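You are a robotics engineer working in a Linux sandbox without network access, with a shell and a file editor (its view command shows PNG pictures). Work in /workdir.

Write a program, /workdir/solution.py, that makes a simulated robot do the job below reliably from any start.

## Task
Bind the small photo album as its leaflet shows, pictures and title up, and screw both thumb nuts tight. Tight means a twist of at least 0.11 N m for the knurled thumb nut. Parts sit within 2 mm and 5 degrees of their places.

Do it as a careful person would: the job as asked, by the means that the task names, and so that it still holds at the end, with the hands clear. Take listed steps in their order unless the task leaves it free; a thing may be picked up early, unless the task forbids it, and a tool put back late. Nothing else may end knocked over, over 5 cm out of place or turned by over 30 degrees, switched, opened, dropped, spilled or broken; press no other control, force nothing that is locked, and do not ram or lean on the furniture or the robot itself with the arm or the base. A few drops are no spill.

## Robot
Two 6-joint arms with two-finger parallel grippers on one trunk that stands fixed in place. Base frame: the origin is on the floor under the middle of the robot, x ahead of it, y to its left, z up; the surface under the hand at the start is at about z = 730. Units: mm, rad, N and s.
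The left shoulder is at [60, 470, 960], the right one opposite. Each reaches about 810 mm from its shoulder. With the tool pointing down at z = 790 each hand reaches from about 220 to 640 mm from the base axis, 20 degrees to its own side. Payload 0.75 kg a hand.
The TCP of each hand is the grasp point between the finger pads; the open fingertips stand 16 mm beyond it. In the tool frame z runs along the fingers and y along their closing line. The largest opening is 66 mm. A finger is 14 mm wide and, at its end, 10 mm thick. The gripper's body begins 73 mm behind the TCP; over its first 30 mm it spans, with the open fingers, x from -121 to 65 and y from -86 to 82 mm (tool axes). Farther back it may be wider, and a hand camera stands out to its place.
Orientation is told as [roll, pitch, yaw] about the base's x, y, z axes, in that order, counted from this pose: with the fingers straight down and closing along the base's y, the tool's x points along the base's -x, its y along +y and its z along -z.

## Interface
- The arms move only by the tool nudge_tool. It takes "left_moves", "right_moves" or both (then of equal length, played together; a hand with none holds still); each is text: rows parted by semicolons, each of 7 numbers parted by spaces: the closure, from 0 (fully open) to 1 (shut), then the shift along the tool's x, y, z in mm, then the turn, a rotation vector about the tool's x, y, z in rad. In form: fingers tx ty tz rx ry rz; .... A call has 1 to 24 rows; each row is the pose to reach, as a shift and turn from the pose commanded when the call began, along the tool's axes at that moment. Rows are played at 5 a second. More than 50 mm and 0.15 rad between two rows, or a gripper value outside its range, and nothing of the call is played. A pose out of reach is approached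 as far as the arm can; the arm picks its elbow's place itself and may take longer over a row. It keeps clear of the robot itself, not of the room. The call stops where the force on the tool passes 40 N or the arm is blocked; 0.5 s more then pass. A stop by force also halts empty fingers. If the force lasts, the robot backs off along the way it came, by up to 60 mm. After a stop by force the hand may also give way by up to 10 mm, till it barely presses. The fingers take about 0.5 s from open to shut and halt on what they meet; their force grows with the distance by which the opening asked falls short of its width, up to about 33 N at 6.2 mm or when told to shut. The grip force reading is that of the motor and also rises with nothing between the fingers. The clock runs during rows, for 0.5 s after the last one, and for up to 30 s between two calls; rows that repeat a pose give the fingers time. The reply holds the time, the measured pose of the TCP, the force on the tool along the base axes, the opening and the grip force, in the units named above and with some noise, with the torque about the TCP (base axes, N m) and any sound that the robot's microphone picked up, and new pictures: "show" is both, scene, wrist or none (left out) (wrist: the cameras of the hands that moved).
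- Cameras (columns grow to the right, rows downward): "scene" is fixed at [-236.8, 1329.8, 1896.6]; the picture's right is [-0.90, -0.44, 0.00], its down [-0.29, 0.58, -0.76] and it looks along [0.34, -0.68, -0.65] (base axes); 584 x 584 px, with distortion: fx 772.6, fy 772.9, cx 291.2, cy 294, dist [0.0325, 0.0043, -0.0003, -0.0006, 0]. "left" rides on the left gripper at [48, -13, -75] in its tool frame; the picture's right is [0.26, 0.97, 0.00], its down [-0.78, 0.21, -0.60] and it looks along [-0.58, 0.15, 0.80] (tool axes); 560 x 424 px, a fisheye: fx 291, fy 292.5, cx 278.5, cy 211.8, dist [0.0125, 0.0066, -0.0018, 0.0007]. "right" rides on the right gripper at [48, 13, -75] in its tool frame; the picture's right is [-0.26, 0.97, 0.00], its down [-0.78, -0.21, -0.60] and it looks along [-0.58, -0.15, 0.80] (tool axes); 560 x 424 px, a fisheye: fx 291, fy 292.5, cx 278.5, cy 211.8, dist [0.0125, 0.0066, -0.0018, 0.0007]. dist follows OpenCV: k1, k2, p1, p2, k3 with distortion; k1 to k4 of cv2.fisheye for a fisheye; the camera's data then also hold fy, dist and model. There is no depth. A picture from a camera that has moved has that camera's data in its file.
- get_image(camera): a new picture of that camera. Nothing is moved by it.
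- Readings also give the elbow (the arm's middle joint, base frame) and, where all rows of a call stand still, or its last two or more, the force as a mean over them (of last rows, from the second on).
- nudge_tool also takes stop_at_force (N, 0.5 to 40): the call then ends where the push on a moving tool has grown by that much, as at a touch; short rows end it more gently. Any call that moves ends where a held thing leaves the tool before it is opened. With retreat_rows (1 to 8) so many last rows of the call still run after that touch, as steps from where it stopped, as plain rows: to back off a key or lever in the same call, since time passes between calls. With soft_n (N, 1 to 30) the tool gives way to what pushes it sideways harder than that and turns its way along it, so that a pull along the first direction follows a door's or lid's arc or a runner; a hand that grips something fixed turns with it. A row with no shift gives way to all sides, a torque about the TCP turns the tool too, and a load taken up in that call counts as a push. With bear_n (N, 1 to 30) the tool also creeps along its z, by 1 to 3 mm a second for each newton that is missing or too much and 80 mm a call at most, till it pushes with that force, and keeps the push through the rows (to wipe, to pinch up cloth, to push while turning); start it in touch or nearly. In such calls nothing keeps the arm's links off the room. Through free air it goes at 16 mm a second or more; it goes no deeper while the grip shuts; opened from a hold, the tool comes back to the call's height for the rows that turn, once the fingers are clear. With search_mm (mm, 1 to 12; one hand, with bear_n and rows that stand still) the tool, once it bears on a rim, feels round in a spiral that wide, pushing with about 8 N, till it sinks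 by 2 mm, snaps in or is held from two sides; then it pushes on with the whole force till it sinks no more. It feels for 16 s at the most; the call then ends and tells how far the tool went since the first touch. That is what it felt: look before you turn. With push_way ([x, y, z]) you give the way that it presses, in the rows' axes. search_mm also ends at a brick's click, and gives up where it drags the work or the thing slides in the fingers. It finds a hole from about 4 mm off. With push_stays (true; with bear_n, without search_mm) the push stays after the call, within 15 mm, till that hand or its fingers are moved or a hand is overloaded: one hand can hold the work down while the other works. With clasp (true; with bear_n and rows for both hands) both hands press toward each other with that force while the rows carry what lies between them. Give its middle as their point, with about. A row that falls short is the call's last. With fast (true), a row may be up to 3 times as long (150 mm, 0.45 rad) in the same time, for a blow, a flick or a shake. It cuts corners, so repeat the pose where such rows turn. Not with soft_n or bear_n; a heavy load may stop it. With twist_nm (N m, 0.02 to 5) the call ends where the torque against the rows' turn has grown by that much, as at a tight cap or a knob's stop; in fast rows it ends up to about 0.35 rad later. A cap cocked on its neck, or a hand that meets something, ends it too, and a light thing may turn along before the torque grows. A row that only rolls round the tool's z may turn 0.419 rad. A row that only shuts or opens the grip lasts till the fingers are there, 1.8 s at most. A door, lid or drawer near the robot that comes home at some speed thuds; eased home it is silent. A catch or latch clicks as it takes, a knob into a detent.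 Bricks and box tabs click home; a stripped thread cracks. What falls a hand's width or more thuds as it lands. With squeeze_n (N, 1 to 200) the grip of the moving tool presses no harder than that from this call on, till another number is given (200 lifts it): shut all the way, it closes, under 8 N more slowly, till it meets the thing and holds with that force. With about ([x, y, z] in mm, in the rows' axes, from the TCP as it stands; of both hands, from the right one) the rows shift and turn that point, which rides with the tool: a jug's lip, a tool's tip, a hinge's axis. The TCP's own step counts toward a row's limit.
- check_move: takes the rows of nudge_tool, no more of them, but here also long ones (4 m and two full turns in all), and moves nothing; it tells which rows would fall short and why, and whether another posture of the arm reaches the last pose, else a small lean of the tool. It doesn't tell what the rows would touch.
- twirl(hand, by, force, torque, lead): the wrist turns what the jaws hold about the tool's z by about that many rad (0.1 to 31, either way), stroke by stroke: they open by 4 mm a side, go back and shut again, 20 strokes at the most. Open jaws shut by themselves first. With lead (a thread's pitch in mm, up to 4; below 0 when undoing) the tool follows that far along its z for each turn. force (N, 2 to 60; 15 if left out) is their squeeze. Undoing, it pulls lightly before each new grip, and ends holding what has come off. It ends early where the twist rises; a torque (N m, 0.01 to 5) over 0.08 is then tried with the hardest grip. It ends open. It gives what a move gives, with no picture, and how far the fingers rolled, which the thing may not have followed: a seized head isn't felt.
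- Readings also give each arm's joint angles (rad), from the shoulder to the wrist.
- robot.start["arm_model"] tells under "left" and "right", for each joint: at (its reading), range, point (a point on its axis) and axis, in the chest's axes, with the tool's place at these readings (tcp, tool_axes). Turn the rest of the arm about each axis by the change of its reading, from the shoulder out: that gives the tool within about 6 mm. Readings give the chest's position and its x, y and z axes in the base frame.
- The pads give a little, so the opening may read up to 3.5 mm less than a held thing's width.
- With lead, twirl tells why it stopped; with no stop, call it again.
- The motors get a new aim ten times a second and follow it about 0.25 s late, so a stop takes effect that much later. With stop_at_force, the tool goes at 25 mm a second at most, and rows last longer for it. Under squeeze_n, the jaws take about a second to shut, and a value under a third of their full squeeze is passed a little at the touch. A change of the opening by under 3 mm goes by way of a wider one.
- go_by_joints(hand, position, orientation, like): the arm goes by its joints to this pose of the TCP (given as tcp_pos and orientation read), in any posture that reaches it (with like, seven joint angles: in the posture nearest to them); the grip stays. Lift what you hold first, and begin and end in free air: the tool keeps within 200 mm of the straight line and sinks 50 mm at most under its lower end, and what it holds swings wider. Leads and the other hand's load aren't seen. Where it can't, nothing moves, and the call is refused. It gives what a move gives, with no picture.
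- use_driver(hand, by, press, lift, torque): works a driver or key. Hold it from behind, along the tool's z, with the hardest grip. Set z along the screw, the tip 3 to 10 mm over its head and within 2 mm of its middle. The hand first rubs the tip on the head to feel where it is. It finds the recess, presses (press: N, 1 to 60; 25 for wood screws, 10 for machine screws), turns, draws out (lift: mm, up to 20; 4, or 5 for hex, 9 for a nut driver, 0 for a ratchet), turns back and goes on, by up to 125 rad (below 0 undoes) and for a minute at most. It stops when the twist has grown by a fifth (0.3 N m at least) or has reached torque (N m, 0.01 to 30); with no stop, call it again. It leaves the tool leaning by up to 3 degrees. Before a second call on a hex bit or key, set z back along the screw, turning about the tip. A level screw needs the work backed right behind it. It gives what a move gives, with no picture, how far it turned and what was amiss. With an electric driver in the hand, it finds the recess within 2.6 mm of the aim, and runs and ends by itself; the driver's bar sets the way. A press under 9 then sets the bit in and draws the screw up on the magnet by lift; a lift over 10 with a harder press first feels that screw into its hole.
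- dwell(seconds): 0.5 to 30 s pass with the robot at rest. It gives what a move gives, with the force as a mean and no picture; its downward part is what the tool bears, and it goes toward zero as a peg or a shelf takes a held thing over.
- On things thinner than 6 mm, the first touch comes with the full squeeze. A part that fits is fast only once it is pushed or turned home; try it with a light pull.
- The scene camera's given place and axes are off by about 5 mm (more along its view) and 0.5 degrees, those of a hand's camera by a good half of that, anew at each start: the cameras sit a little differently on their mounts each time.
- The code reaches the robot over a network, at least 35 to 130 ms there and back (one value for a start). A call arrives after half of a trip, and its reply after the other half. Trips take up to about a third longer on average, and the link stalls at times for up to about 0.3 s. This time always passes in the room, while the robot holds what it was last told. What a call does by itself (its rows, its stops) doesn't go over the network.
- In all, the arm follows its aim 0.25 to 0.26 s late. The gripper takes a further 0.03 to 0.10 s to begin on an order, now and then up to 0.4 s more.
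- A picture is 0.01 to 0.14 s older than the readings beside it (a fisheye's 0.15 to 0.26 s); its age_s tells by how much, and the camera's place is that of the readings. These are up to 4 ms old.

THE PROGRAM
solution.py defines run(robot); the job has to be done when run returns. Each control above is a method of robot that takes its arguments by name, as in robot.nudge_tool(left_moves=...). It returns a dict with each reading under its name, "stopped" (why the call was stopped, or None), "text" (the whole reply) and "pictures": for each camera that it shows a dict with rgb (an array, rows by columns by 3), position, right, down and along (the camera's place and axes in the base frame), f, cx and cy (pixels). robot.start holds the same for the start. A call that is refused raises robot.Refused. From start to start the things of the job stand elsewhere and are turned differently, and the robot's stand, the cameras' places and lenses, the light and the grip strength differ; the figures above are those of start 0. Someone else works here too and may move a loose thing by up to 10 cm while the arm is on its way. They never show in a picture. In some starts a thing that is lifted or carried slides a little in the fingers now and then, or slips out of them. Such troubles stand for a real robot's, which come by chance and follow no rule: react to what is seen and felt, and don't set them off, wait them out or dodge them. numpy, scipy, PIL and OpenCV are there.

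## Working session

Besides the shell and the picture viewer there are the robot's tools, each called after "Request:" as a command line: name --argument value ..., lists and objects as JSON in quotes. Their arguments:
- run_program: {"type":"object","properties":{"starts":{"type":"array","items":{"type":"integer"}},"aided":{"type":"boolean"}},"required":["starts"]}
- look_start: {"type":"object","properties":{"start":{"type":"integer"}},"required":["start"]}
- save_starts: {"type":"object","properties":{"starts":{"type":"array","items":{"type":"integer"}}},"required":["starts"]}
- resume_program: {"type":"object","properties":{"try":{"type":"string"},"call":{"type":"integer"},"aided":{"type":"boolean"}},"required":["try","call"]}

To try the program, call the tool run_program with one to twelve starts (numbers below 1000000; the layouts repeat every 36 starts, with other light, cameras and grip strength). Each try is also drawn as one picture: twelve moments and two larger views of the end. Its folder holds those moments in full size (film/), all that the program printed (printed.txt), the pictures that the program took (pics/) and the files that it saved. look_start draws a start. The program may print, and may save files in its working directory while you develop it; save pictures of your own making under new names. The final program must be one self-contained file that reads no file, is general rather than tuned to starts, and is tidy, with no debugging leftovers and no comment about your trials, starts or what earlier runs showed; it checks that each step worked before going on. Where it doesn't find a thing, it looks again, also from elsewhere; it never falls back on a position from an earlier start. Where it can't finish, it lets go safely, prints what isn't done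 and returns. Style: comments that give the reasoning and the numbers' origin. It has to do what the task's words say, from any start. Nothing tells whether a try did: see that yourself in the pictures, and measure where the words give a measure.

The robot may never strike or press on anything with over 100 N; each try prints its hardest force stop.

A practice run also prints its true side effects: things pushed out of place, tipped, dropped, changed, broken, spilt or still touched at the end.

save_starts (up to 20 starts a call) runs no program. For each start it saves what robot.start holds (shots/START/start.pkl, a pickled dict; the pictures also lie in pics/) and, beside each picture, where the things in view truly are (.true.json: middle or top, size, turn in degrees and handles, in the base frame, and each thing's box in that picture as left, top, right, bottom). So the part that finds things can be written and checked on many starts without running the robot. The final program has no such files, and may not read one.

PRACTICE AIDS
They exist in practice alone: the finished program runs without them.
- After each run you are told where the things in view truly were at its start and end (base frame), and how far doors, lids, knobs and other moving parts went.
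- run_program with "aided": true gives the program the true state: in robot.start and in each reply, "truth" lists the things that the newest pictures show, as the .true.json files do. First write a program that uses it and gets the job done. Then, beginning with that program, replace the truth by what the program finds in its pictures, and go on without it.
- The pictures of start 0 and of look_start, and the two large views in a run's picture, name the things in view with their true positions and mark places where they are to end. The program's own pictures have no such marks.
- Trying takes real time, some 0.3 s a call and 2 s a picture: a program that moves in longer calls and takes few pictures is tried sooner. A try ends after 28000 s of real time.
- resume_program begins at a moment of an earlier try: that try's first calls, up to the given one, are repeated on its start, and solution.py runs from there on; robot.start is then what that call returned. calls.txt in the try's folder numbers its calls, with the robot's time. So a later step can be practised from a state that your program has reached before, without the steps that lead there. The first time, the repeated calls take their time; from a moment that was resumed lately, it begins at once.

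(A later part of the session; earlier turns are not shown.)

Request:
run_program --starts '[127,128,132,135,136,140,141]' --aided true

```text
start 127: the program ran to its end; ended at 277 s after 118 calls; force stops 0; side effects: none; picture: runs/030_start127/film.png
truly, at the start (base frame, mm): blue album page middle [496.0, 29.0, 748.0], turned 8.0 degrees; album spacer middle [308.0, 202.0, 747.0], turned -78.0 degrees; orange album page middle [329.0, -236.0, 740.0], turned 166.0 degrees; album spacer middle [325.0, 278.0, 759.0], turned -61.0 degrees; yellow album page middle [399.0, 243.0, 745.0], turned 8.0 degrees; album spacer middle [433.0, 119.0, 741.0], turned 27.0 degrees; green album page middle [511.0, -139.0, 748.0], turned 178.0 degrees; album spacer middle [495.0, 127.0, 747.0], turned 27.0 degrees; album front cover middle [548.0, -49.0, 748.0], turned 3.0 degrees; knurled thumb nut middle [276.0, -15.0, 737.0], turned 103.0 degrees; knurled thumb nut middle [312.0, -266.0, 737.0], turned -109.0 degrees; album back cover middle [335.0, -50.0, 762.0], turned -90.0 degrees; spacer rest middle [373.0, 216.0, 738.0], turned 12.0 degrees; page rest middle [548.0, -49.0, 738.0], turned -87.0 degrees; pink mailer right inner wall middle [369.0, 368.0, 731.0], turned to -0.0 degrees (shut 90.0, open 0.0); pink mailer right wall top middle [369.0, 398.0, 731.0], turned to -0.0 degrees (shut 90.0, open 0.0)
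truly, at the end (base frame, mm): blue album page middle [496.0, 29.0, 748.0], turned 8.0 degrees; album spacer middle [309.0, 202.0, 747.0], turned -78.0 degrees; orange album page middle [329.0, -236.0, 740.0], turned 166.0 degrees; album spacer middle [451.0, 311.0, 749.0], turned -150.0 degrees; yellow album page middle [418.0, 235.0, 749.0], turned -79.0 degrees; album spacer middle [433.0, 119.0, 741.0], turned 27.0 degrees; green album page middle [511.0, -139.0, 748.0], turned 178.0 degrees; album spacer middle [495.0, 127.0, 747.0], turned 27.0 degrees; album front cover middle [548.0, -49.0, 748.0], turned 3.0 degrees; knurled thumb nut middle [312.0, -266.0, 737.0], turned -109.0 degrees; pink mailer middle [369.0, 545.0, 731.0], turned -90.0 degrees; pink mailer front wall middle [293.0, 545.0, 731.0], turned to 0.0 degrees (shut 90.0, open 0.0); pink mailer right front ear middle [294.0, 439.0, 731.0], turned to -0.0 degrees (shut 90.0, open 0.0); pink mailer right outer wall middle [369.0, 429.0, 731.0], turned to -0.0 degrees (shut 90.0, open 0.0); pink mailer right wall top middle [369.0, 398.0, 731.0], turned to -0.0 degrees (shut 90.0, open 0.0); pink mailer back wall middle [446.0, 545.0, 731.0], turned to -0.0 degrees (shut 90.0, open 0.0)
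truly, parts that move: pink mailer right inner wall turns from 90 (shut) to 0 (open) degrees: -0 at the start, -0 to -0 on the way, -0 at the end; pink mailer right wall top turns from 90 (shut) to 0 (open) degrees: -0 at the start, -0 to -0 on the way, -0 at the end; pink mailer right front ear turns from 90 (shut) to 0 (open) degrees: -0 at the start, -0 to -0 on the way, -0 at the end; pink mailer right outer wall turns from 90 (shut) to 0 (open) degrees: -0 at the start, -0 to -0 on the way, -0 at the end; pink mailer right back ear turns from 90 (shut) to 0 (open) degrees: 0 at the start, 0 to 0 on the way, 0 at the end; pink mailer right lid wing turns from 90 (shut) to 0 (open) degrees: 0 at the start, 0 to 0 on the way, 0 at the end; pink mailer back wall turns from 90 (shut) to 0 (open) degrees: -0 at the start, -0 to -0 on the way, -0 at the end; pink mailer front wall turns from 90 (shut) to 0 (open) degrees: 0 at the start, 0 to 0 on the way, 0 at the end
setbacks 1 calls 104 cpu 38
The last setback was that the second hand missed the spacer.
Not done: the yellow page isn't on the posts; the spacer isn't on the posts; the orange page isn't on the posts; the spacer isn't on the posts; the yellow page isn't on the posts; the spacer isn't on the posts; the green page isn't on the posts; the spacer isn't on the posts; the front cover isn't on the posts; a thumb nut isn't tight; a thumb nut isn't tight.

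start 128: the program ran to its end; ended at 305 s after 141 calls; force stops 0; side effects: none; picture: runs/030_start128/film.png
truly, at the start (base frame, mm): blue album page middle [308.0, 224.0, 747.0], turned -87.0 degrees; album spacer middle [523.0, 62.0, 747.0], turned 171.0 degrees; orange album page middle [531.0, -198.0, 748.0], turned 30.0 degrees; album spacer middle [357.0, 282.0, 747.0], turned -88.0 degrees; yellow album page middle [477.0, 293.0, 746.0], turned 70.0 degrees; album spacer middle [401.0, 283.0, 747.0], turned -88.0 degrees; green album page middle [566.0, -88.0, 748.0], turned 4.0 degrees; album spacer middle [506.0, 340.0, 742.0], turned 7.0 degrees; album front cover middle [560.0, 1.0, 748.0], turned 4.0 degrees; knurled thumb nut middle [323.0, -136.0, 737.0], turned -153.0 degrees; knurled thumb nut middle [344.0, -193.0, 737.0], turned -137.0 degrees; spacer rest middle [379.0, 282.0, 738.0], turned 2.0 degrees; album back cover middle [385.0, 0.0, 762.0], turned -90.0 degrees; pink mailer right inner wall middle [420.0, 418.0, 731.0], turned to -0.0 degrees (shut 90.0, open 0.0); page rest middle [560.0, 1.0, 738.0], turned -86.0 degrees; pink mailer right wall top middle [420.0, 448.0, 731.0], turned to -0.0 degrees (shut 90.0, open 0.0)
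truly, at the end (base frame, mm): blue album page middle [308.0, 224.0, 747.0], turned -87.0 degrees; album spacer middle [523.0, 62.0, 747.0], turned 171.0 degrees; orange album page middle [531.0, -198.0, 748.0], turned 30.0 degrees; album spacer middle [357.0, 282.0, 747.0], turned -88.0 degrees; yellow album page middle [540.0, 179.0, 748.0], turned 3.0 degrees; album spacer middle [401.0, 283.0, 747.0], turned -88.0 degrees; green album page middle [566.0, -88.0, 748.0], turned 4.0 degrees; album spacer middle [594.0, 170.0, 749.0], turned -68.0 degrees; album front cover middle [560.0, 1.0, 748.0], turned 4.0 degrees; knurled thumb nut middle [323.0, -136.0, 737.0], turned -153.0 degrees; knurled thumb nut middle [344.0, -193.0, 737.0], turned -137.0 degrees; pink mailer right outer wall middle [420.0, 479.0, 731.0], turned to -0.0 degrees (shut 90.0, open 0.0); pink mailer right wall top middle [420.0, 448.0, 731.0], turned to -0.0 degrees (shut 90.0, open 0.0); pink mailer right inner wall middle [420.0, 418.0, 731.0], turned to -0.0 degrees (shut 90.0, open 0.0); pink mailer middle [420.0, 595.0, 731.0], turned -90.0 degrees; pink mailer right back ear middle [495.0, 489.0, 731.0], turned to 0.0 degrees (shut 90.0, open 0.0)
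truly, parts that move: pink mailer right inner wall turns from 90 (shut) to 0 (open) degrees: -0 at the start, -0 to -0 on the way, -0 at the end; pink mailer right wall top turns from 90 (shut) to 0 (open) degrees: -0 at the start, -0 to -0 on the way, -0 at the end; pink mailer right front ear turns from 90 (shut) to 0 (open) degrees: -0 at the start, -0 to -0 on the way, -0 at the end; pink mailer right outer wall turns from 90 (shut) to 0 (open) degrees: -0 at the start, -0 to -0 on the way, -0 at the end; pink mailer right back ear turns from 90 (shut) to 0 (open) degrees: 0 at the start, 0 to 0 on the way, 0 at the end; pink mailer right lid wing turns from 90 (shut) to 0 (open) degrees: 0 at the start, 0 to 0 on the way, 0 at the end; pink mailer front wall turns from 90 (shut) to 0 (open) degrees: 0 at the start, 0 to 0 on the way, 0 at the end
setbacks 1 calls 127 cpu 41
The last setback was that the arm was stopped in row 12 (right hand): the held thing left the tool; the commanded pose is now the measured one.
Not done: the yellow page isn't on the posts; the spacer isn't on the posts; the orange page isn't on the posts; the spacer isn't on the posts; the yellow page isn't on the posts; the spacer isn't on the posts; the green page isn't on the posts; the spacer isn't on the posts; the front cover isn't on the posts; a thumb nut isn't tight; a thumb nut isn't tight.

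start 132: the program ran to its end; ended at 282 s after 119 calls; force stops 0; side effects: none; picture: runs/030_start132/film.png
truly, at the start (base frame, mm): blue album page middle [529.0, 238.0, 744.0], turned 90.0 degrees; album spacer middle [278.0, 476.0, 743.0], turned -93.0 degrees; orange album page middle [397.0, -82.0, 741.0], turned 3.0 degrees; album spacer middle [311.0, 395.0, 747.0], turned -96.0 degrees; yellow album page middle [420.0, 431.0, 750.0], turned 159.0 degrees; album spacer middle [521.0, 297.0, 748.0], turned -20.0 degrees; green album page middle [525.0, 18.0, 748.0], turned -2.0 degrees; album spacer middle [398.0, 386.0, 747.0], turned -96.0 degrees; album front cover middle [527.0, 107.0, 748.0], turned -2.0 degrees; knurled thumb nut middle [631.0, -107.0, 737.0], turned -145.0 degrees; knurled thumb nut middle [299.0, -127.0, 738.0], turned -31.0 degrees; album back cover middle [335.0, 100.0, 762.0], turned -90.0 degrees; spacer rest middle [332.0, 392.0, 738.0], turned -6.0 degrees; page rest middle [527.0, 107.0, 738.0], turned -92.0 degrees; pink mailer right inner wall middle [370.0, 518.0, 731.0], turned to -0.0 degrees (shut 90.0, open 0.0); pink mailer right wall top middle [370.0, 548.0, 731.0], turned to -0.0 degrees (shut 90.0, open 0.0)
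truly, at the end (base frame, mm): blue album page middle [505.0, 14.0, 753.0], turned 157.0 degrees; album spacer middle [278.0, 476.0, 743.0], turned -93.0 degrees; orange album page middle [397.0, -82.0, 741.0], turned 3.0 degrees; album spacer middle [311.0, 395.0, 747.0], turned -96.0 degrees; yellow album page middle [420.0, 431.0, 750.0], turned 160.0 degrees; album spacer middle [454.0, 43.0, 753.0], turned -92.0 degrees; green album page middle [523.0, 18.0, 748.0], turned -1.0 degrees; album spacer middle [398.0, 386.0, 747.0], turned -96.0 degrees; album front cover middle [524.0, 107.0, 748.0], turned -1.0 degrees; knurled thumb nut middle [631.0, -107.0, 737.0], turned -145.0 degrees; knurled thumb nut middle [299.0, -127.0, 738.0], turned -31.0 degrees; pink mailer right inner wall middle [370.0, 518.0, 731.0], turned to -0.0 degrees (shut 90.0, open 0.0); pink mailer right wall top middle [370.0, 548.0, 731.0], turned to -0.0 degrees (shut 90.0, open 0.0); pink mailer right outer wall middle [370.0, 579.0, 731.0], turned to -0.0 degrees (shut 90.0, open 0.0); pink mailer right front ear middle [294.0, 589.0, 731.0], turned to -0.0 degrees (shut 90.0, open 0.0); spacer rest middle [332.0, 392.0, 738.0], turned -6.0 degrees
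truly, parts that move: pink mailer right inner wall turns from 90 (shut) to 0 (open) degrees: -0 at the start, -0 to -0 on the way, -0 at the end; pink mailer right wall top turns from 90 (shut) to 0 (open) degrees: -0 at the start, -0 to -0 on the way, -0 at the end; pink mailer right outer wall turns from 90 (shut) to 0 (open) degrees: -0 at the start, -0 to -0 on the way, -0 at the end; pink mailer right front ear turns from 90 (shut) to 0 (open) degrees: -0 at the start, -0 to -0 on the way, -0 at the end; pink mailer right back ear turns from 90 (shut) to 0 (open) degrees: 0 at the start, 0 to 0 on the way, 0 at the end
setbacks 2 calls 115 cpu 46
The last setback was that the page has slipped.
Not done: the blue page isn't on the posts; the spacer isn't on the posts; the orange page isn't on the posts; the spacer isn't on the posts; the yellow page isn't on the posts; the spacer isn't on the posts; the green page isn't on the posts; the spacer isn't on the posts; the front cover isn't on the posts; a thumb nut isn't tight; a thumb nut isn't tight.

start 135: the program ran to its end; ended at 252 s after 109 calls; force stops 1, the hardest at 40 N; side effects: none; picture: runs/030_start135/film.png
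truly, at the start (base frame, mm): blue album page middle [318.0, 204.0, 750.0], turned 15.0 degrees; album spacer middle [263.0, 211.0, 749.0], turned 53.0 degrees; orange album page middle [431.0, -227.0, 742.0], turned 167.0 degrees; album spacer middle [336.0, 99.0, 731.0], turned 156.0 degrees; yellow album page middle [530.0, 246.0, 742.0], turned -66.0 degrees; album spacer middle [371.0, 196.0, 747.0], turned -101.0 degrees; green album page middle [537.0, -99.0, 748.0], turned 0.0 degrees; album spacer middle [404.0, 183.0, 747.0], turned -111.0 degrees; album front cover middle [538.0, -10.0, 748.0], turned 0.0 degrees; knurled thumb nut middle [395.0, -264.0, 738.0], turned -15.0 degrees; knurled thumb nut middle [265.0, -78.0, 737.0], turned -114.0 degrees; album back cover middle [335.0, -50.0, 762.0], turned -90.0 degrees; spacer rest middle [343.0, 207.0, 738.0], turned -21.0 degrees; page rest middle [538.0, -10.0, 738.0], turned -90.0 degrees; pink mailer right inner wall middle [370.0, 368.0, 731.0], turned to -0.0 degrees (shut 90.0, open 0.0)
truly, at the end (base frame, mm): blue album page middle [527.0, 121.0, 748.0], turned -180.0 degrees; album spacer middle [581.0, 96.0, 749.0], turned -133.0 degrees; orange album page middle [431.0, -227.0, 742.0], turned 167.0 degrees; album spacer middle [336.0, 99.0, 731.0], turned 156.0 degrees; yellow album page middle [530.0, 246.0, 742.0], turned -66.0 degrees; album spacer middle [370.0, 197.0, 747.0], turned -101.0 degrees; green album page middle [537.0, -99.0, 748.0], turned 0.0 degrees; album spacer middle [404.0, 183.0, 747.0], turned -111.0 degrees; album front cover middle [538.0, -10.0, 748.0], turned 0.0 degrees; knurled thumb nut middle [395.0, -264.0, 738.0], turned -15.0 degrees; knurled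 thumb nut middle [265.0, -78.0, 737.0], turned -114.0 degrees; pink mailer middle [370.0, 545.0, 731.0], turned -90.0 degrees; pink mailer front wall middle [293.0, 545.0, 731.0], turned to 0.0 degrees (shut 90.0, open 0.0); pink mailer right front ear middle [294.0, 439.0, 731.0], turned to -0.0 degrees (shut 90.0, open 0.0); pink mailer right outer wall middle [370.0, 429.0, 731.0], turned to -0.0 degrees (shut 90.0, open 0.0); pink mailer right wall top middle [370.0, 398.0, 731.0], turned to -0.0 degrees (shut 90.0, open 0.0)
truly, parts that move: pink mailer right inner wall turns from 90 (shut) to 0 (open) degrees: -0 at the start, -0 to -0 on the way, -0 at the end; pink mailer right front ear turns from 90 (shut) to 0 (open) degrees: -0 at the start, -0 to -0 on the way, -0 at the end; pink mailer right wall top turns from 90 (shut) to 0 (open) degrees: -0 at the start, -0 to -0 on the way, -0 at the end; pink mailer right outer wall turns from 90 (shut) to 0 (open) degrees: -0 at the start, -0 to -0 on the way, -0 at the end; pink mailer right back ear turns from 90 (shut) to 0 (open) degrees: 0 at the start, 0 to 0 on the way, 0 at the end; pink mailer right lid wing turns from 90 (shut) to 0 (open) degrees: 0 at the start, 0 to 0 on the way, 0 at the end; pink mailer back wall turns from 90 (shut) to 0 (open) degrees: -0 at the start, -0 to -0 on the way, -0 at the end; pink mailer front wall turns from 90 (shut) to 0 (open) degrees: 0 at the start, 0 to 0 on the way, 0 at the end
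setbacks 1 calls 95 cpu 36
The last setback was that the arm was stopped in row 16 (right hand): the force on the tool passed its limit at 40 N (the readings are from after the stop); the commanded pose is now the measured one.
Not done: the blue page isn't on the posts; the spacer isn't on the posts; the orange page isn't on the posts; the spacer isn't on the posts; the yellow page isn't on the posts; the spacer isn't on the posts; the green page isn't on the posts; the spacer isn't on the posts; the front cover isn't on the posts; a thumb nut isn't tight; a thumb nut isn't tight.

start 136: the program ran to its end; ended at 263 s after 115 calls; force stops 1, the hardest at 40 N; side effects: none; picture: runs/030_start136/film.png
truly, at the start (base frame, mm): blue album page middle [491.0, 194.0, 748.0], turned -4.0 degrees; album spacer middle [301.0, 306.0, 745.0], turned 102.0 degrees; orange album page middle [474.0, -73.0, 748.0], turned -4.0 degrees; album spacer middle [442.0, 470.0, 736.0], turned 106.0 degrees; yellow album page middle [400.0, 432.0, 751.0], turned 143.0 degrees; album spacer middle [544.0, 355.0, 741.0], turned -112.0 degrees; green album page middle [480.0, 16.0, 748.0], turned -4.0 degrees; album spacer middle [398.0, 386.0, 751.0], turned -81.0 degrees; album front cover middle [486.0, 105.0, 748.0], turned -4.0 degrees; knurled thumb nut middle [363.0, 203.0, 737.0], turned -146.0 degrees; knurled thumb nut middle [211.0, 18.0, 737.0], turned -101.0 degrees; spacer rest middle [332.0, 376.0, 738.0], turned 9.0 degrees; album back cover middle [285.0, 100.0, 762.0], turned -90.0 degrees; page rest middle [486.0, 105.0, 738.0], turned -94.0 degrees; pink mailer right inner wall middle [320.0, 518.0, 731.0], turned to -0.0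 degrees (shut 90.0, open 0.0); pink mailer right wall top middle [320.0, 548.0, 731.0], turned to -0.0 degrees (shut 90.0, open 0.0)
truly, at the end (base frame, mm): blue album page middle [491.0, 195.0, 748.0], turned -4.0 degrees; album spacer middle [301.0, 306.0, 745.0], turned 102.0 degrees; orange album page middle [475.0, -73.0, 748.0], turned -4.0 degrees; album spacer middle [512.0, 229.0, 754.0], turned 126.0 degrees; yellow album page middle [484.0, 171.0, 753.0], turned 169.0 degrees; album spacer middle [544.0, 355.0, 741.0], turned -112.0 degrees; green album page middle [480.0, 16.0, 748.0], turned -4.0 degrees; album spacer middle [399.0, 386.0, 747.0], turned -80.0 degrees; album front cover middle [486.0, 105.0, 748.0], turned -4.0 degrees; knurled thumb nut middle [363.0, 203.0, 737.0], turned -146.0 degrees; knurled thumb nut middle [211.0, 18.0, 737.0], turned -101.0 degrees; pink mailer right inner wall middle [320.0, 518.0, 731.0], turned to -0.0 degrees (shut 90.0, open 0.0); pink mailer right wall top middle [320.0, 548.0, 731.0], turned to -0.0 degrees (shut 90.0, open 0.0); pink mailer right outer wall middle [320.0, 579.0, 731.0], turned to -0.0 degrees (shut 90.0, open 0.0); pink mailer right back ear middle [395.0, 589.0, 731.0], turned to 0.0 degrees (shut 90.0, open 0.0); spacer rest middle [332.0, 376.0, 738.0], turned 9.0 degrees
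truly, parts that move: pink mailer right inner wall turns from 90 (shut) to 0 (open) degrees: -0 at the start, -0 to -0 on the way, -0 at the end; pink mailer right wall top turns from 90 (shut) to 0 (open) degrees: -0 at the start, -0 to -0 on the way, -0 at the end; pink mailer right outer wall turns from 90 (shut) to 0 (open) degrees: -0 at the start, -0 to -0 on the way, -0 at the end; pink mailer right back ear turns from 90 (shut) to 0 (open) degrees: 0 at the start, 0 to 0 on the way, 0 at the end; pink mailer right front ear turns from 90 (shut) to 0 (open) degrees: -0 at the start, -0 to -0 on the way, -0 at the end
setbacks 1 calls 101 cpu 43
The last setback was that the arm was stopped in row 17 (right hand): the force on the tool passed its limit at 40 N (the readings are from after the stop); the commanded pose is now the measured one.
Not done: the yellow page isn't on the posts; the spacer isn't on the posts; the orange page isn't on the posts; the spacer isn't on the posts; the yellow page isn't on the posts; the spacer isn't on the posts; the green page isn't on the posts; the spacer isn't on the posts; the front cover isn't on the posts; a thumb nut isn't tight; a thumb nut isn't tight.

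start 140: the program ran to its end; ended at 272 s after 116 calls; force stops 1, the hardest at 40 N; side effects: none; picture: runs/030_start140/film.png
truly, at the start (base frame, mm): blue album page middle [575.0, 245.0, 746.0], turned 85.0 degrees; album spacer middle [327.0, 199.0, 747.0], turned -86.0 degrees; orange album page middle [551.0, -130.0, 748.0], turned 15.0 degrees; album spacer middle [304.0, 124.0, 731.0], turned -81.0 degrees; yellow album page middle [451.0, 242.0, 751.0], turned 131.0 degrees; album spacer middle [436.0, 163.0, 747.0], turned -89.0 degrees; green album page middle [568.0, -39.0, 748.0], turned 3.0 degrees; album spacer middle [419.0, 217.0, 752.0], turned 89.0 degrees; album front cover middle [563.0, 50.0, 748.0], turned 3.0 degrees; knurled thumb nut middle [390.0, -224.0, 737.0], turned -87.0 degrees; knurled thumb nut middle [437.0, -281.0, 737.0], turned -166.0 degrees; spacer rest middle [393.0, 203.0, 738.0], turned 4.0 degrees; album back cover middle [385.0, -50.0, 762.0], turned -90.0 degrees; pink mailer right inner wall middle [420.0, 368.0, 731.0], turned to -0.0 degrees (shut 90.0, open 0.0); page rest middle [563.0, 50.0, 738.0], turned -87.0 degrees; pink mailer right wall top middle [420.0, 398.0, 731.0], turned to -0.0 degrees (shut 90.0, open 0.0)
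truly, at the end (base frame, mm): blue album page middle [575.0, 245.0, 746.0], turned 85.0 degrees; album spacer middle [327.0, 199.0, 747.0], turned -86.0 degrees; orange album page middle [551.0, -130.0, 748.0], turned 15.0 degrees; album spacer middle [304.0, 124.0, 731.0], turned -81.0 degrees; yellow album page middle [563.0, 168.0, 752.0], turned -4.0 degrees; album spacer middle [436.0, 163.0, 747.0], turned -88.0 degrees; green album page middle [568.0, -39.0, 748.0], turned 3.0 degrees; album spacer middle [570.0, 210.0, 753.0], turned -49.0 degrees; album front cover middle [564.0, 50.0, 748.0], turned 3.0 degrees; knurled thumb nut middle [390.0, -224.0, 737.0], turned -87.0 degrees; knurled thumb nut middle [437.0, -281.0, 737.0], turned -166.0 degrees; pink mailer front wall middle [343.0, 545.0, 731.0], turned to 0.0 degrees (shut 90.0, open 0.0); pink mailer right front ear middle [344.0, 439.0, 731.0], turned to -0.0 degrees (shut 90.0, open 0.0); pink mailer middle [420.0, 545.0, 731.0], turned -90.0 degrees; pink mailer right outer wall middle [420.0, 429.0, 731.0], turned to -0.0 degrees (shut 90.0, open 0.0); pink mailer right wall top middle [420.0, 398.0, 731.0], turned to -0.0 degrees (shut 90.0, open 0.0)
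truly, parts that move: pink mailer right inner wall turns from 90 (shut) to 0 (open) degrees: -0 at the start, -0 to -0 on the way, -0 at the end; pink mailer right wall top turns from 90 (shut) to 0 (open) degrees: -0 at the start, -0 to -0 on the way, -0 at the end; pink mailer right front ear turns from 90 (shut) to 0 (open) degrees: -0 at the start, -0 to -0 on the way, -0 at the end; pink mailer right outer wall turns from 90 (shut) to 0 (open) degrees: -0 at the start, -0 to -0 on the way, -0 at the end; pink mailer right back ear turns from 90 (shut) to 0 (open) degrees: 0 at the start, 0 to 0 on the way, 0 at the end; pink mailer right lid wing turns from 90 (shut) to 0 (open) degrees: 0 at the start, 0 to 0 on the way, 0 at the end; pink mailer front wall turns from 90 (shut) to 0 (open) degrees: 0 at the start, 0 to 0 on the way, 0 at the end; pink mailer left front ear turns from 90 (shut) to 0 (open) degrees: -0 at the start, -0 to -0 on the way, -0 at the end
setbacks 1 calls 102 cpu 42
The last setback was that the arm was stopped in row 17 (right hand): the force on the tool passed its limit at 40 N (the readings are from after the stop); the commanded pose is now the measured one.
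Not done: the yellow page isn't on the posts; the spacer isn't on the posts; the orange page isn't on the posts; the spacer isn't on the posts; the yellow page isn't on the posts; the spacer isn't on the posts; the green page isn't on the posts; the spacer isn't on the posts; the front cover isn't on the posts; a thumb nut isn't tight; a thumb nut isn't tight.

start 141: the program ran to its end; ended at 288 s after 132 calls; force stops 0; side effects: none; picture: runs/030_start141/film.png
truly, at the start (base frame, mm): blue album page middle [534.0, 104.0, 748.0], turned 1.0 degrees; album spacer middle [268.0, 339.0, 731.0], turned -84.0 degrees; orange album page middle [538.0, -163.0, 748.0], turned 1.0 degrees; album spacer middle [347.0, 305.0, 755.0], turned -91.0 degrees; yellow album page middle [382.0, 240.0, 750.0], turned 35.0 degrees; album spacer middle [350.0, 149.0, 731.0], turned -157.0 degrees; green album page middle [536.0, -74.0, 748.0], turned 1.0 degrees; album spacer middle [430.0, 277.0, 747.0], turned -84.0 degrees; album front cover middle [535.0, 15.0, 748.0], turned 1.0 degrees; knurled thumb nut middle [276.0, -127.0, 737.0], turned 26.0 degrees; knurled thumb nut middle [401.0, -106.0, 737.0], turned -126.0 degrees; album back cover middle [335.0, 0.0, 762.0], turned -90.0 degrees; page rest middle [535.0, 15.0, 738.0], turned -89.0 degrees; spacer rest middle [364.0, 270.0, 738.0], turned 6.0 degrees
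truly, at the end (base frame, mm): blue album page middle [534.0, 104.0, 748.0], turned 1.0 degrees; album spacer middle [268.0, 339.0, 731.0], turned -84.0 degrees; orange album page middle [538.0, -163.0, 748.0], turned 1.0 degrees; album spacer middle [374.0, 46.0, 749.0], turned 11.0 degrees; yellow album page middle [540.0, 195.0, 748.0], turned -179.0 degrees; album spacer middle [350.0, 149.0, 731.0], turned -157.0 degrees; green album page middle [536.0, -74.0, 748.0], turned 1.0 degrees; album spacer middle [430.0, 277.0, 747.0], turned -84.0 degrees; album front cover middle [535.0, 15.0, 748.0], turned 1.0 degrees; knurled thumb nut middle [276.0, -127.0, 737.0], turned 26.0 degrees; knurled thumb nut middle [401.0, -106.0, 737.0], turned -126.0 degrees; pink mailer right front ear middle [294.0, 489.0, 731.0], turned to -0.0 degrees (shut 90.0, open 0.0); pink mailer right outer wall middle [369.0, 479.0, 731.0], turned to -0.0 degrees (shut 90.0, open 0.0); pink mailer right wall top middle [369.0, 448.0, 731.0], turned to -0.0 degrees (shut 90.0, open 0.0); pink mailer front wall middle [293.0, 595.0, 731.0], turned to 0.0 degrees (shut 90.0, open 0.0); pink mailer right inner wall middle [369.0, 418.0, 731.0], turned to -0.0 degrees (shut 90.0, open 0.0)
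truly, parts that move: pink mailer right inner wall turns from 90 (shut) to 0 (open) degrees: -0 at the start, -0 to -0 on the way, -0 at the end; pink mailer right wall top turns from 90 (shut) to 0 (open) degrees: -0 at the start, -0 to -0 on the way, -0 at the end; pink mailer right front ear turns from 90 (shut) to 0 (open) degrees: -0 at the start, -0 to -0 on the way, -0 at the end; pink mailer right outer wall turns from 90 (shut) to 0 (open) degrees: -0 at the start, -0 to -0 on the way, -0 at the end; pink mailer right back ear turns from 90 (shut) to 0 (open) degrees: 0 at the start, 0 to 0 on the way, 0 at the end; pink mailer right lid wing turns from 90 (shut) to 0 (open) degrees: 0 at the start, 0 to 0 on the way, 0 at the end; pink mailer front wall turns from 90 (shut) to 0 (open) degrees: 0 at the start, 0 to 0 on the way, 0 at the end
setbacks 1 calls 118 cpu 38
The last setback was that the second hand missed the spacer.
Not done: the yellow page isn't on the posts; the spacer isn't on the posts; the orange page isn't on the posts; the spacer isn't on the posts; the yellow page isn't on the posts; the spacer isn't on the posts; the green page isn't on the posts; the spacer isn't on the posts; the front cover isn't on the posts; a thumb nut isn't tight; a thumb nut isn't tight.
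```

```bash
cd /workdir; for k in 127 128 132 135 136 140 141; do echo "== $k"; sed -n '/WEDGE/,$p' runs/030_start$k/say.txt | grep -v 'truth\|scene:\|trim\|anew\|lay down' | cut -c1-210 | sed 's/  */ /g'; done
```

```text
== 127
[55 32s] WEDGE yellow page [-67.8 46.9 3.8 1. -1.5 109.6] (-68, 45, -70) True
[56 32s] PLAN Grasp yellow page left cost 6.2 at [397.8 244. 743.3 14.4 0.7 8.7] n276 off 5 tilt -4 ask 3 lift 5.0 
[67 34s] down [-0. -0.3 -1.2 -0.4 0.3 -0. ]
[69 34s] closed 54.2 [ 0.1 -0.2 -1.6 -0.4 0.2 0.1]
[71 34s] hold [-1.3 -2.7 -0.8 3.5 2.6 -0.1] n71 0.45 54.2
[71 34s] hold [-0.2 -3. 1.4 1.3 -0.9 -0.3] n102 0.69 54.2
[71 34s] rider? spacer up 19 0.34 down 0 0.00
[72 36s] parting [ 393.5 -2. 961.6 90. -30. -180. ] [-67.5 47. 0.5 0. -0. 109.7] end 1.0 angle 110 [-47.37 -9.13 2. ]
[75 37s] hold [ 0. 0. 0.1 0. -0.1 -0. ] n95 0.64 54.2
[83 37s] spacer taken [ 0.3 1.7 -0.3 -0.2 -0.2 -0.1] 13.9
[88 37s] page taken [ 0.3 0.1 -0.3 -0.4 0.2 -0.2] 56.8
[90 37s] stroke 65 A [ 8.9 12.9 5.9 -2.1 1.7 3.4] B [ 2.3 21.8 -13. -3. 0.8 2.6] F [-7.76 0. 0.68] [-17. 3. -4.2] [24.3 -1.1 1.6] 64.9 18.6
[91 37s] wedge [-47.1 64.6 72.6] meant [-18.2 44.5 65. ] pivot [-68.25 -3.53] r 24 65.0 17.8
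[93 38s] stroke 112 A [-9.4 -5.5 -6.8 0.6 -1.3 -1.7] B [-23.7 -18. 25.4 2.2 -3.2 -1.9] F [12.85 0. 1.94] [19.1 4.2 3.1] [-32.3 -3.5 -5. ] 57.0 14.2
[94 38s] wedge [-66.1 48.1 108.3] meant [-100.3 67.9 112. ] pivot [-47.07 -9.3 ] r 29 57.0 14.2
[94 38s] excess -40.0
[99 38s] spacer taken [-1.3 1.3 0.7 -0.2 -0.3 -0.1] 0.0
[104 38s] SETBACK the second hand missed the spacer
[110 39s] hold [ 0.3 -0.2 5.6 1.7 4.9 -1.4] n69 0.60 57.0
== 128
[54 34s] WEDGE yellow page [ 54.1 -12. 0.6 -1.4 0.5 -63.5] (54, -11, -63) True
[55 34s] PLAN Grasp yellow page left cost 4.1 at [471.8 293. 741.7 6.2 2.6 69.9] n357 off 15 tilt -3 ask -3 lift 0.0 
[66 36s] down [ 0.4 -0.7 -0.1 0.5 0.3 -0.1]
[68 36s] closed 56.9 [ 0.3 -0.7 -0.4 0.4 0.3 0. ]
[70 36s] hold [ 0.6 0.2 0.8 -0.5 -0.3 0.1] n103 0.64 56.9
[70 37s] rider? spacer up 32 0.51 down 0 0.00
[71 39s] parting [376.1 -2. 934.9 -90. 15. 0. ] [ 54.5 -11.5 0.5 0. -0. -63.4] end -1.0 angle 117 [53.37 -9.24 2. ]
[74 39s] hold [ 0.6 0.4 -1.2 0.6 -0. -0. ] n105 0.65 56.9
[82 39s] spacer taken [-0.2 -1.3 -0.2 -0.5 -0.3 -0.4] 13.8
[87 39s] page taken [-0.1 -0.4 0. 0. 0.2 0.5] 57.0
[89 39s] stroke 65 A [ 6.1 6.9 3. -1.5 1.1 4.4] B [12.3 17.3 -7.9 -2.3 1.2 3.1] F [-9.43 -0. -1.67] [-15.7 0. -8.2] [22.2 1.3 10.7] 66.1 19.2
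[90 40s] wedge [ 55.5 -29.6 -105.5] meant [ 43.2 -11.4 -115. ] pivot [61.19 -9.18] r 29 66.1 18.8
[92 40s] stroke 112 A [-8.8 -9.4 -5.5 0.8 -1.3 0.5] B [-17.5 -12.5 14.1 1.8 -2.1 0.2] F [11.56 0. 5.95] [18.1 3.9 9. ] [-30.4 -4.6 -11.3] 57.1 14.1
[93 40s] wedge [ 49.9 -14. -67.2] meant [ 76.5 -36. -68. ] pivot [47.87 -9.24] r 30 56.7 14.1
[93 40s] excess -34.2
[98 40s] spacer taken [-0.6 0.4 -0.9 -0.3 -0.2 -0.6] 13.8
[100 40s] stroke 65 A [ 6.5 3.8 2.5 -1.1 1.1 4.5] B [13.1 17.3 -7. -2.4 1.2 3. ] F [-9.2 0. -1.63] [-15.8 1.8 -8.1] [22. 0. 10.7] 65.9 18.6
[101 40s] wedge [ 52.9 -29.2 -105.7] meant [ 39.7 -13.5 -115. ] pivot [58.46 -9.18] r 29 66.0 17.9
[103 40s] stroke 112 A [-9.7 -7.7 -5.9 0.6 -1.4 0.1] B [-18.3 -9.7 12.9 1.5 -2. -0.3] F [11.5 -0. 6.07] [20.3 2.4 8.4] [-26.7 -3.2 -10.9] 56.9 13.9
[104 40s] wedge [ 49.6 -13.6 -68.6] meant [ 73.5 -35.6 -68. ] pivot [47.86 -9.29] r 29 56.9 13.8
[104 40s] excess -32.9
[109 40s] spacer taken [-3.4 0.8 -0.4 -0.5 -0.7 -0.5] 14.0
[111 41s] stroke 65 A [ 6. 3.8 3. -1.2 1. 4.3] B [15.7 16.6 -7.5 -2.6 1.5 2. ] F [-9.61 -0. -1.7 ] [-15.9 1.1 -7.5] [21. -0.2 9.7] 65.5 17.9
[112 41s] wedge [ 51.6 -31.7 -106.9] meant [ 39.6 -13.1 -115. ] pivot [58.42 -9.19] r 29 65.2 17.4
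[114 41s] stroke 112 A [-10.2 -9.4 -5.9 0.7 -1.6 -0.3] B [-18. -11.2 12.3 1.5 -2.2 -0.6] F [11.48 -0. 6.09] [22.1 1.6 9.5] [-31.3 -5.7 -11.9] 56.8 14.4
[115 41s] wedge [ 49.2 -15.7 -69.4] meant [ 74.4 -38.5 -68. ] pivot [46.75 -9.24] r 29 56.7 14.0
[115 41s] excess -34.7
[120 41s] spacer taken [-1.6 0.5 0.4 -0.4 -0.4 -0.8] 13.9
[122 41s] ! nudge_tool stopped in row 12 (right hand): the held thing left the tool; the commanded pose is now the measured one []
[127 41s] SETBACK the arm was stopped in row 12 (right hand): the held thing left the tool; the commanded pose is now the measured one
[133 42s] hold [ 1. -1.4 -0.8 3.7 6.7 -2.7] n42 0.27 60.1
[133 42s] hold [ -7.2 -0.6 1.8 -2.4 -5.7 -10.5] n98 0.65 60.1
== 132
[54 33s] WEDGE blue page [59.4 7. 1.5 -0.2 -1.7 69.4] (59, 8, 70) True
[56 33s] PLAN Grasp blue page left cost 12.5 at [533.6 237.4 739.7 -3. -3.3 90.2] n334 off -15 tilt -2 ask 3 lift 9.1 
[66 36s] down [ 0.4 1.1 -0.5 -0. -0.2 0.1]
[68 36s] closed 0.0 [-0.1 0.7 -0.9 -0. -0.2 0.2]
[68 36s] SETBACK the fingers missed the blue page
[79 40s] PLAN Grasp blue page left cost 11.4 at [530.4 238.1 740.6 -2.5 -3.9 88.6] n303 off -45 tilt -1 ask 0 lift 6.2 
[89 43s] down [ 1.5 -1. -0.4 0.3 0.1 0.2]
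[91 43s] closed 33.8 [ 1.1 -2.1 -0.8 0.6 0.3 -0.3]
[93 43s] hold [-0.2 -2.4 2.5 2.1 1.5 0. ] n59 0.75 33.7
[93 43s] rider? spacer up 26 0.47 down 2 0.02
[94 45s] parting [434.8 -2. 984. 90. 75. 180. ] [59.4 7. 0.5 0. -0. 69.5] end -1.0 angle 110 [53.35 -9.36 2. ]
[97 45s] hold [-0.1 -0.1 0.1 0.1 0.2 -0. ] n64 0.82 33.7
[105 45s] spacer taken [-0.4 -0.4 0.5 0.4 0.4 -0.8] 13.8
[110 46s] page taken [-1.6 5.4 -1.5 0.4 0.1 1.1] 0.0
[112 46s] ! nudge_tool None ['heard: thud']
[115 46s] SETBACK the page has slipped
== 135
[55 30s] WEDGE blue page [-51.6 21.9 0.8 -3.2 -0.4 37.7] (-51, 21, 38) False
[56 30s] PLAN Grasp blue page left cost 4.7 at [314.2 204.9 747.1 -0.2 -1.3 15.3] n426 off 55 tilt 9 ask -0 lift 2.1 
[67 32s] down [-0.6 -1. -0.4 0. -0.1 -0.2]
[69 32s] closed 57.2 [-0.4 0.1 -1. -0.2 -0.1 -0.3]
[71 33s] hold [-0.1 -0. 0.6 1.4 -0. -0.1] n125 0.76 57.2
[71 33s] rider? spacer up 25 0.38 down 53 0.67
[71 33s] rider? spacer up 1 0.02 down 34 0.43
[71 33s] rider? spacer up 33 0.45 down 0 0.00
[72 35s] parting [357.1 -2. 927.3 90. 0. 180. ] [-51.7 22.4 0.5 0. -0. 37.7] end 1.0 angle 38 [-72.91 2.75 2. ]
[75 35s] hold [ 0. -0. -0.2 -0.3 -0.2 0. ] n112 0.68 57.2
[83 35s] spacer taken [ 1. -1.9 0.6 0.5 -0.1 -0. ] 14.2
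[88 35s] page taken [ 0.6 0.2 0. -0.5 -0.1 -0.4] 57.4
[90 35s] ! nudge_tool stopped in row 16 (right hand): the force on the tool passed its limit at 40 N (the readings are from after the stop); the commanded pose is now the m []
[95 36s] SETBACK the arm was stopped in row 16 (right hand): the force on the tool passed its limit at 40 N (the readings are from after the stop); the commanded pose is now the measured one
[101 36s] hold [-0.7 -1.8 1.9 0.4 1. 1.9] n127 0.72 57.2
== 136
[61 38s] WEDGE yellow page [-12.1 -57. -0.5 7.5 2.6 -38.2] (-11, -56, -37) False
[63 39s] PLAN Grasp yellow page left cost 4.1 at [405. 430. 749. 10.6 -7.4 143.2] n245 off 55 tilt -12 ask 3 lift 0.0 
[73 40s] down [-0.7 -0.6 -0.8 -0. -0. -0.1]
[75 40s] closed 57.0 [-0.9 -0.3 -0.7 -0.1 -0.1 0. ]
[77 40s] hold [-0.2 -0.8 0.3 1.1 0.1 0.6] n115 0.66 57.0
[77 41s] rider? spacer up 29 0.47 down 0 0.00
[77 41s] rider? spacer up 0 0.00 down 10 0.27
[78 42s] parting [461.4 -2. 986.2 -90. -75. -0. ] [-12.3 -56.9 0.5 0. -0. -38.6] end 1.0 angle 39 [-62.44 -15.78 2. ]
[81 43s] hold [-0.3 -0.1 -0.2 -0.4 -0.1 -0. ] n103 0.59 57.0
[89 43s] spacer taken [-1.2 -1.8 -0.3 0. -0.2 -0.3] 13.8
[94 43s] page taken [ 0.5 -0.2 -0.3 0.1 0. 0.4] 56.9
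[96 43s] ! nudge_tool stopped in row 17 (right hand): the force on the tool passed its limit at 40 N (the readings are from after the stop); the commanded pose is now the m []
[101 43s] SETBACK the arm was stopped in row 17 (right hand): the force on the tool passed its limit at 40 N (the readings are from after the stop); the commanded pose is now the measured one
[107 44s] hold [-2.8 -0.1 -2.2 -0.1 1.9 -0.2] n10 0.06 59.3
[107 44s] hold [-6.1 2.7 -5.1 -0.6 3.2 -2.6] n14 0.09 59.3
== 140
[62 36s] WEDGE yellow page [ 2.6 39.5 2. 0.3 2.1 -42.1] (2, 41, -42) True
[63 37s] PLAN Grasp yellow page left cost 4.2 at [454.3 237.6 749.3 -0.4 -0.8 130.8] n302 off 55 tilt 1 ask 0 lift 0.4 
[74 39s] down [-1.2 -1. -3. -0.2 -0.1 -0.4]
[76 39s] closed 57.3 [-0.8 -0.8 -3.3 -0.2 0. -0.6]
[78 39s] hold [ 0.8 -0. 0.4 0.1 -0.1 -0. ] n116 0.69 57.3
[78 39s] rider? spacer up 8 0.09 down 52 0.47
[78 39s] rider? spacer up 35 0.46 down 2 0.02
[79 41s] parting [439.2 -2. 978.8 90. 75. 180. ] [ 1.5 39.6 0.5 0. -0. 138.6] end -1.0 angle 41 [49.47 -3.76 2. ]
[82 41s] hold [ 0.2 0.1 -0.4 0.3 0. -0. ] n94 0.56 57.3
[90 41s] spacer taken [-3. 1.3 -0.3 0.3 -0.3 0. ] 13.9
[95 41s] page taken [-2.8 -0.8 -1.3 0.1 -0.8 0.1] 57.2
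[97 42s] ! nudge_tool stopped in row 17 (right hand): the force on the tool passed its limit at 40 N (the readings are from after the stop); the commanded pose is now the m []
[102 42s] SETBACK the arm was stopped in row 17 (right hand): the force on the tool passed its limit at 40 N (the readings are from after the stop); the commanded pose is now the measured one
[108 43s] hold [ 2.1 -0.5 -2.5 0.8 -1.1 -1. ] n10 0.06 59.7
[108 43s] hold [ 7.3 -3.9 -8.9 0.1 2.6 -4.5] n19 0.12 59.7
== 141
[54 31s] WEDGE yellow page [ 8.4 73.1 5.4 0.4 -4. 54. ] (9, 73, 54) False
[56 32s] PLAN Grasp yellow page left cost 4.6 at [388. 235.2 748.6 -0.2 -1.4 34.2] n377 off 45 tilt 9 ask 0 lift 1.9 
[68 34s] down [-0.2 -0.1 -1.3 0.2 0.1 0.9]
[70 34s] closed 57.2 [-0. 1.4 -2.1 -0.2 -0. 1.2]
[72 34s] hold [ 0.8 -0.8 0.7 0.9 -0.1 0.7] n116 0.70 57.2
[72 34s] rider? spacer up 4 0.06 down 22 0.25
[72 34s] rider? spacer up 19 0.50 down 0 0.00
[73 36s] parting [392.2 -2. 923.8 90. 0. 180. ] [ 7.9 73.5 0.5 0. -0. 54.1] end 1.0 angle 54 [-37.78 6.23 2. ]
[76 36s] hold [-0.1 -0. -0.2 -0.1 -0.1 0. ] n100 0.60 57.2
[84 36s] spacer taken [-0.6 0.6 2.4 0.1 -0.4 0.3] 14.0
[89 37s] page taken [-1.8 1. 0.8 -0.1 -0.2 -0.2] 56.8
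[91 37s] stroke 112 A [-12.7 -7.6 -5.5 0.9 -2.1 -4. ] B [ -9.6 -10.7 6.8 1.5 -1.5 -2.7] F [ 8.76 -0. 7.21] [18.1 0.5 9.5] [-22.3 -6. -10.7] 58.3 16.7
[92 37s] wedge [-51.4 81.3 105. ] meant [-75.8 88.1 112. ] pivot [-31.16 4.08] r 17 58.3 15.9
[92 37s] excess -23.5
[97 37s] spacer taken [ 1. -1.8 0.5 0. -0.5 -0.7] 15.6
[102 37s] page taken [ 0.5 -3.6 -0.5 -0.1 0.5 0. ] 59.4
[104 37s] stroke 65 A [ 0.8 2.6 -0.7 -0.7 -0. 1.7] B [15.2 12.2 -2.3 -1.3 1.2 -0.4] F [-4.48 -0. -2.05] [-5.7 1.6 -1.4] [8.7 0.2 9.2] 59.2 16.1
[105 37s] wedge [-0.6 92.1 67.5] meant [ 4.2 73. 65. ] pivot [-27.23 8.5 ] r 10 59.2 15.1
[107 38s] stroke 112 A [-11.3 -7.8 -5. 0.7 -1.6 -3.8] B [-10.2 -9.1 7. 1.2 -1.6 -2.3] F [ 7.35 -0. 7.66] [12.4 3. 11.2] [-24. -6.2 -12.7] 57.6 15.2
[108 38s] wedge [-47.1 85.4 105.2] meant [-70.6 95.5 112. ] pivot [-26.39 6.1 ] r 16 57.6 14.5
[108 38s] excess -23.6
[110 38s] ! nudge_tool None ['heard: thud']
[113 38s] spacer taken [-3. -0.2 -0.5 -0.5 0.1 -0.1] 0.1
[118 38s] SETBACK the second hand missed the spacer
[124 39s] hold [ 2.8 -1.6 -0.8 -0.5 -1.8 2.6] n89 0.53 57.4
```

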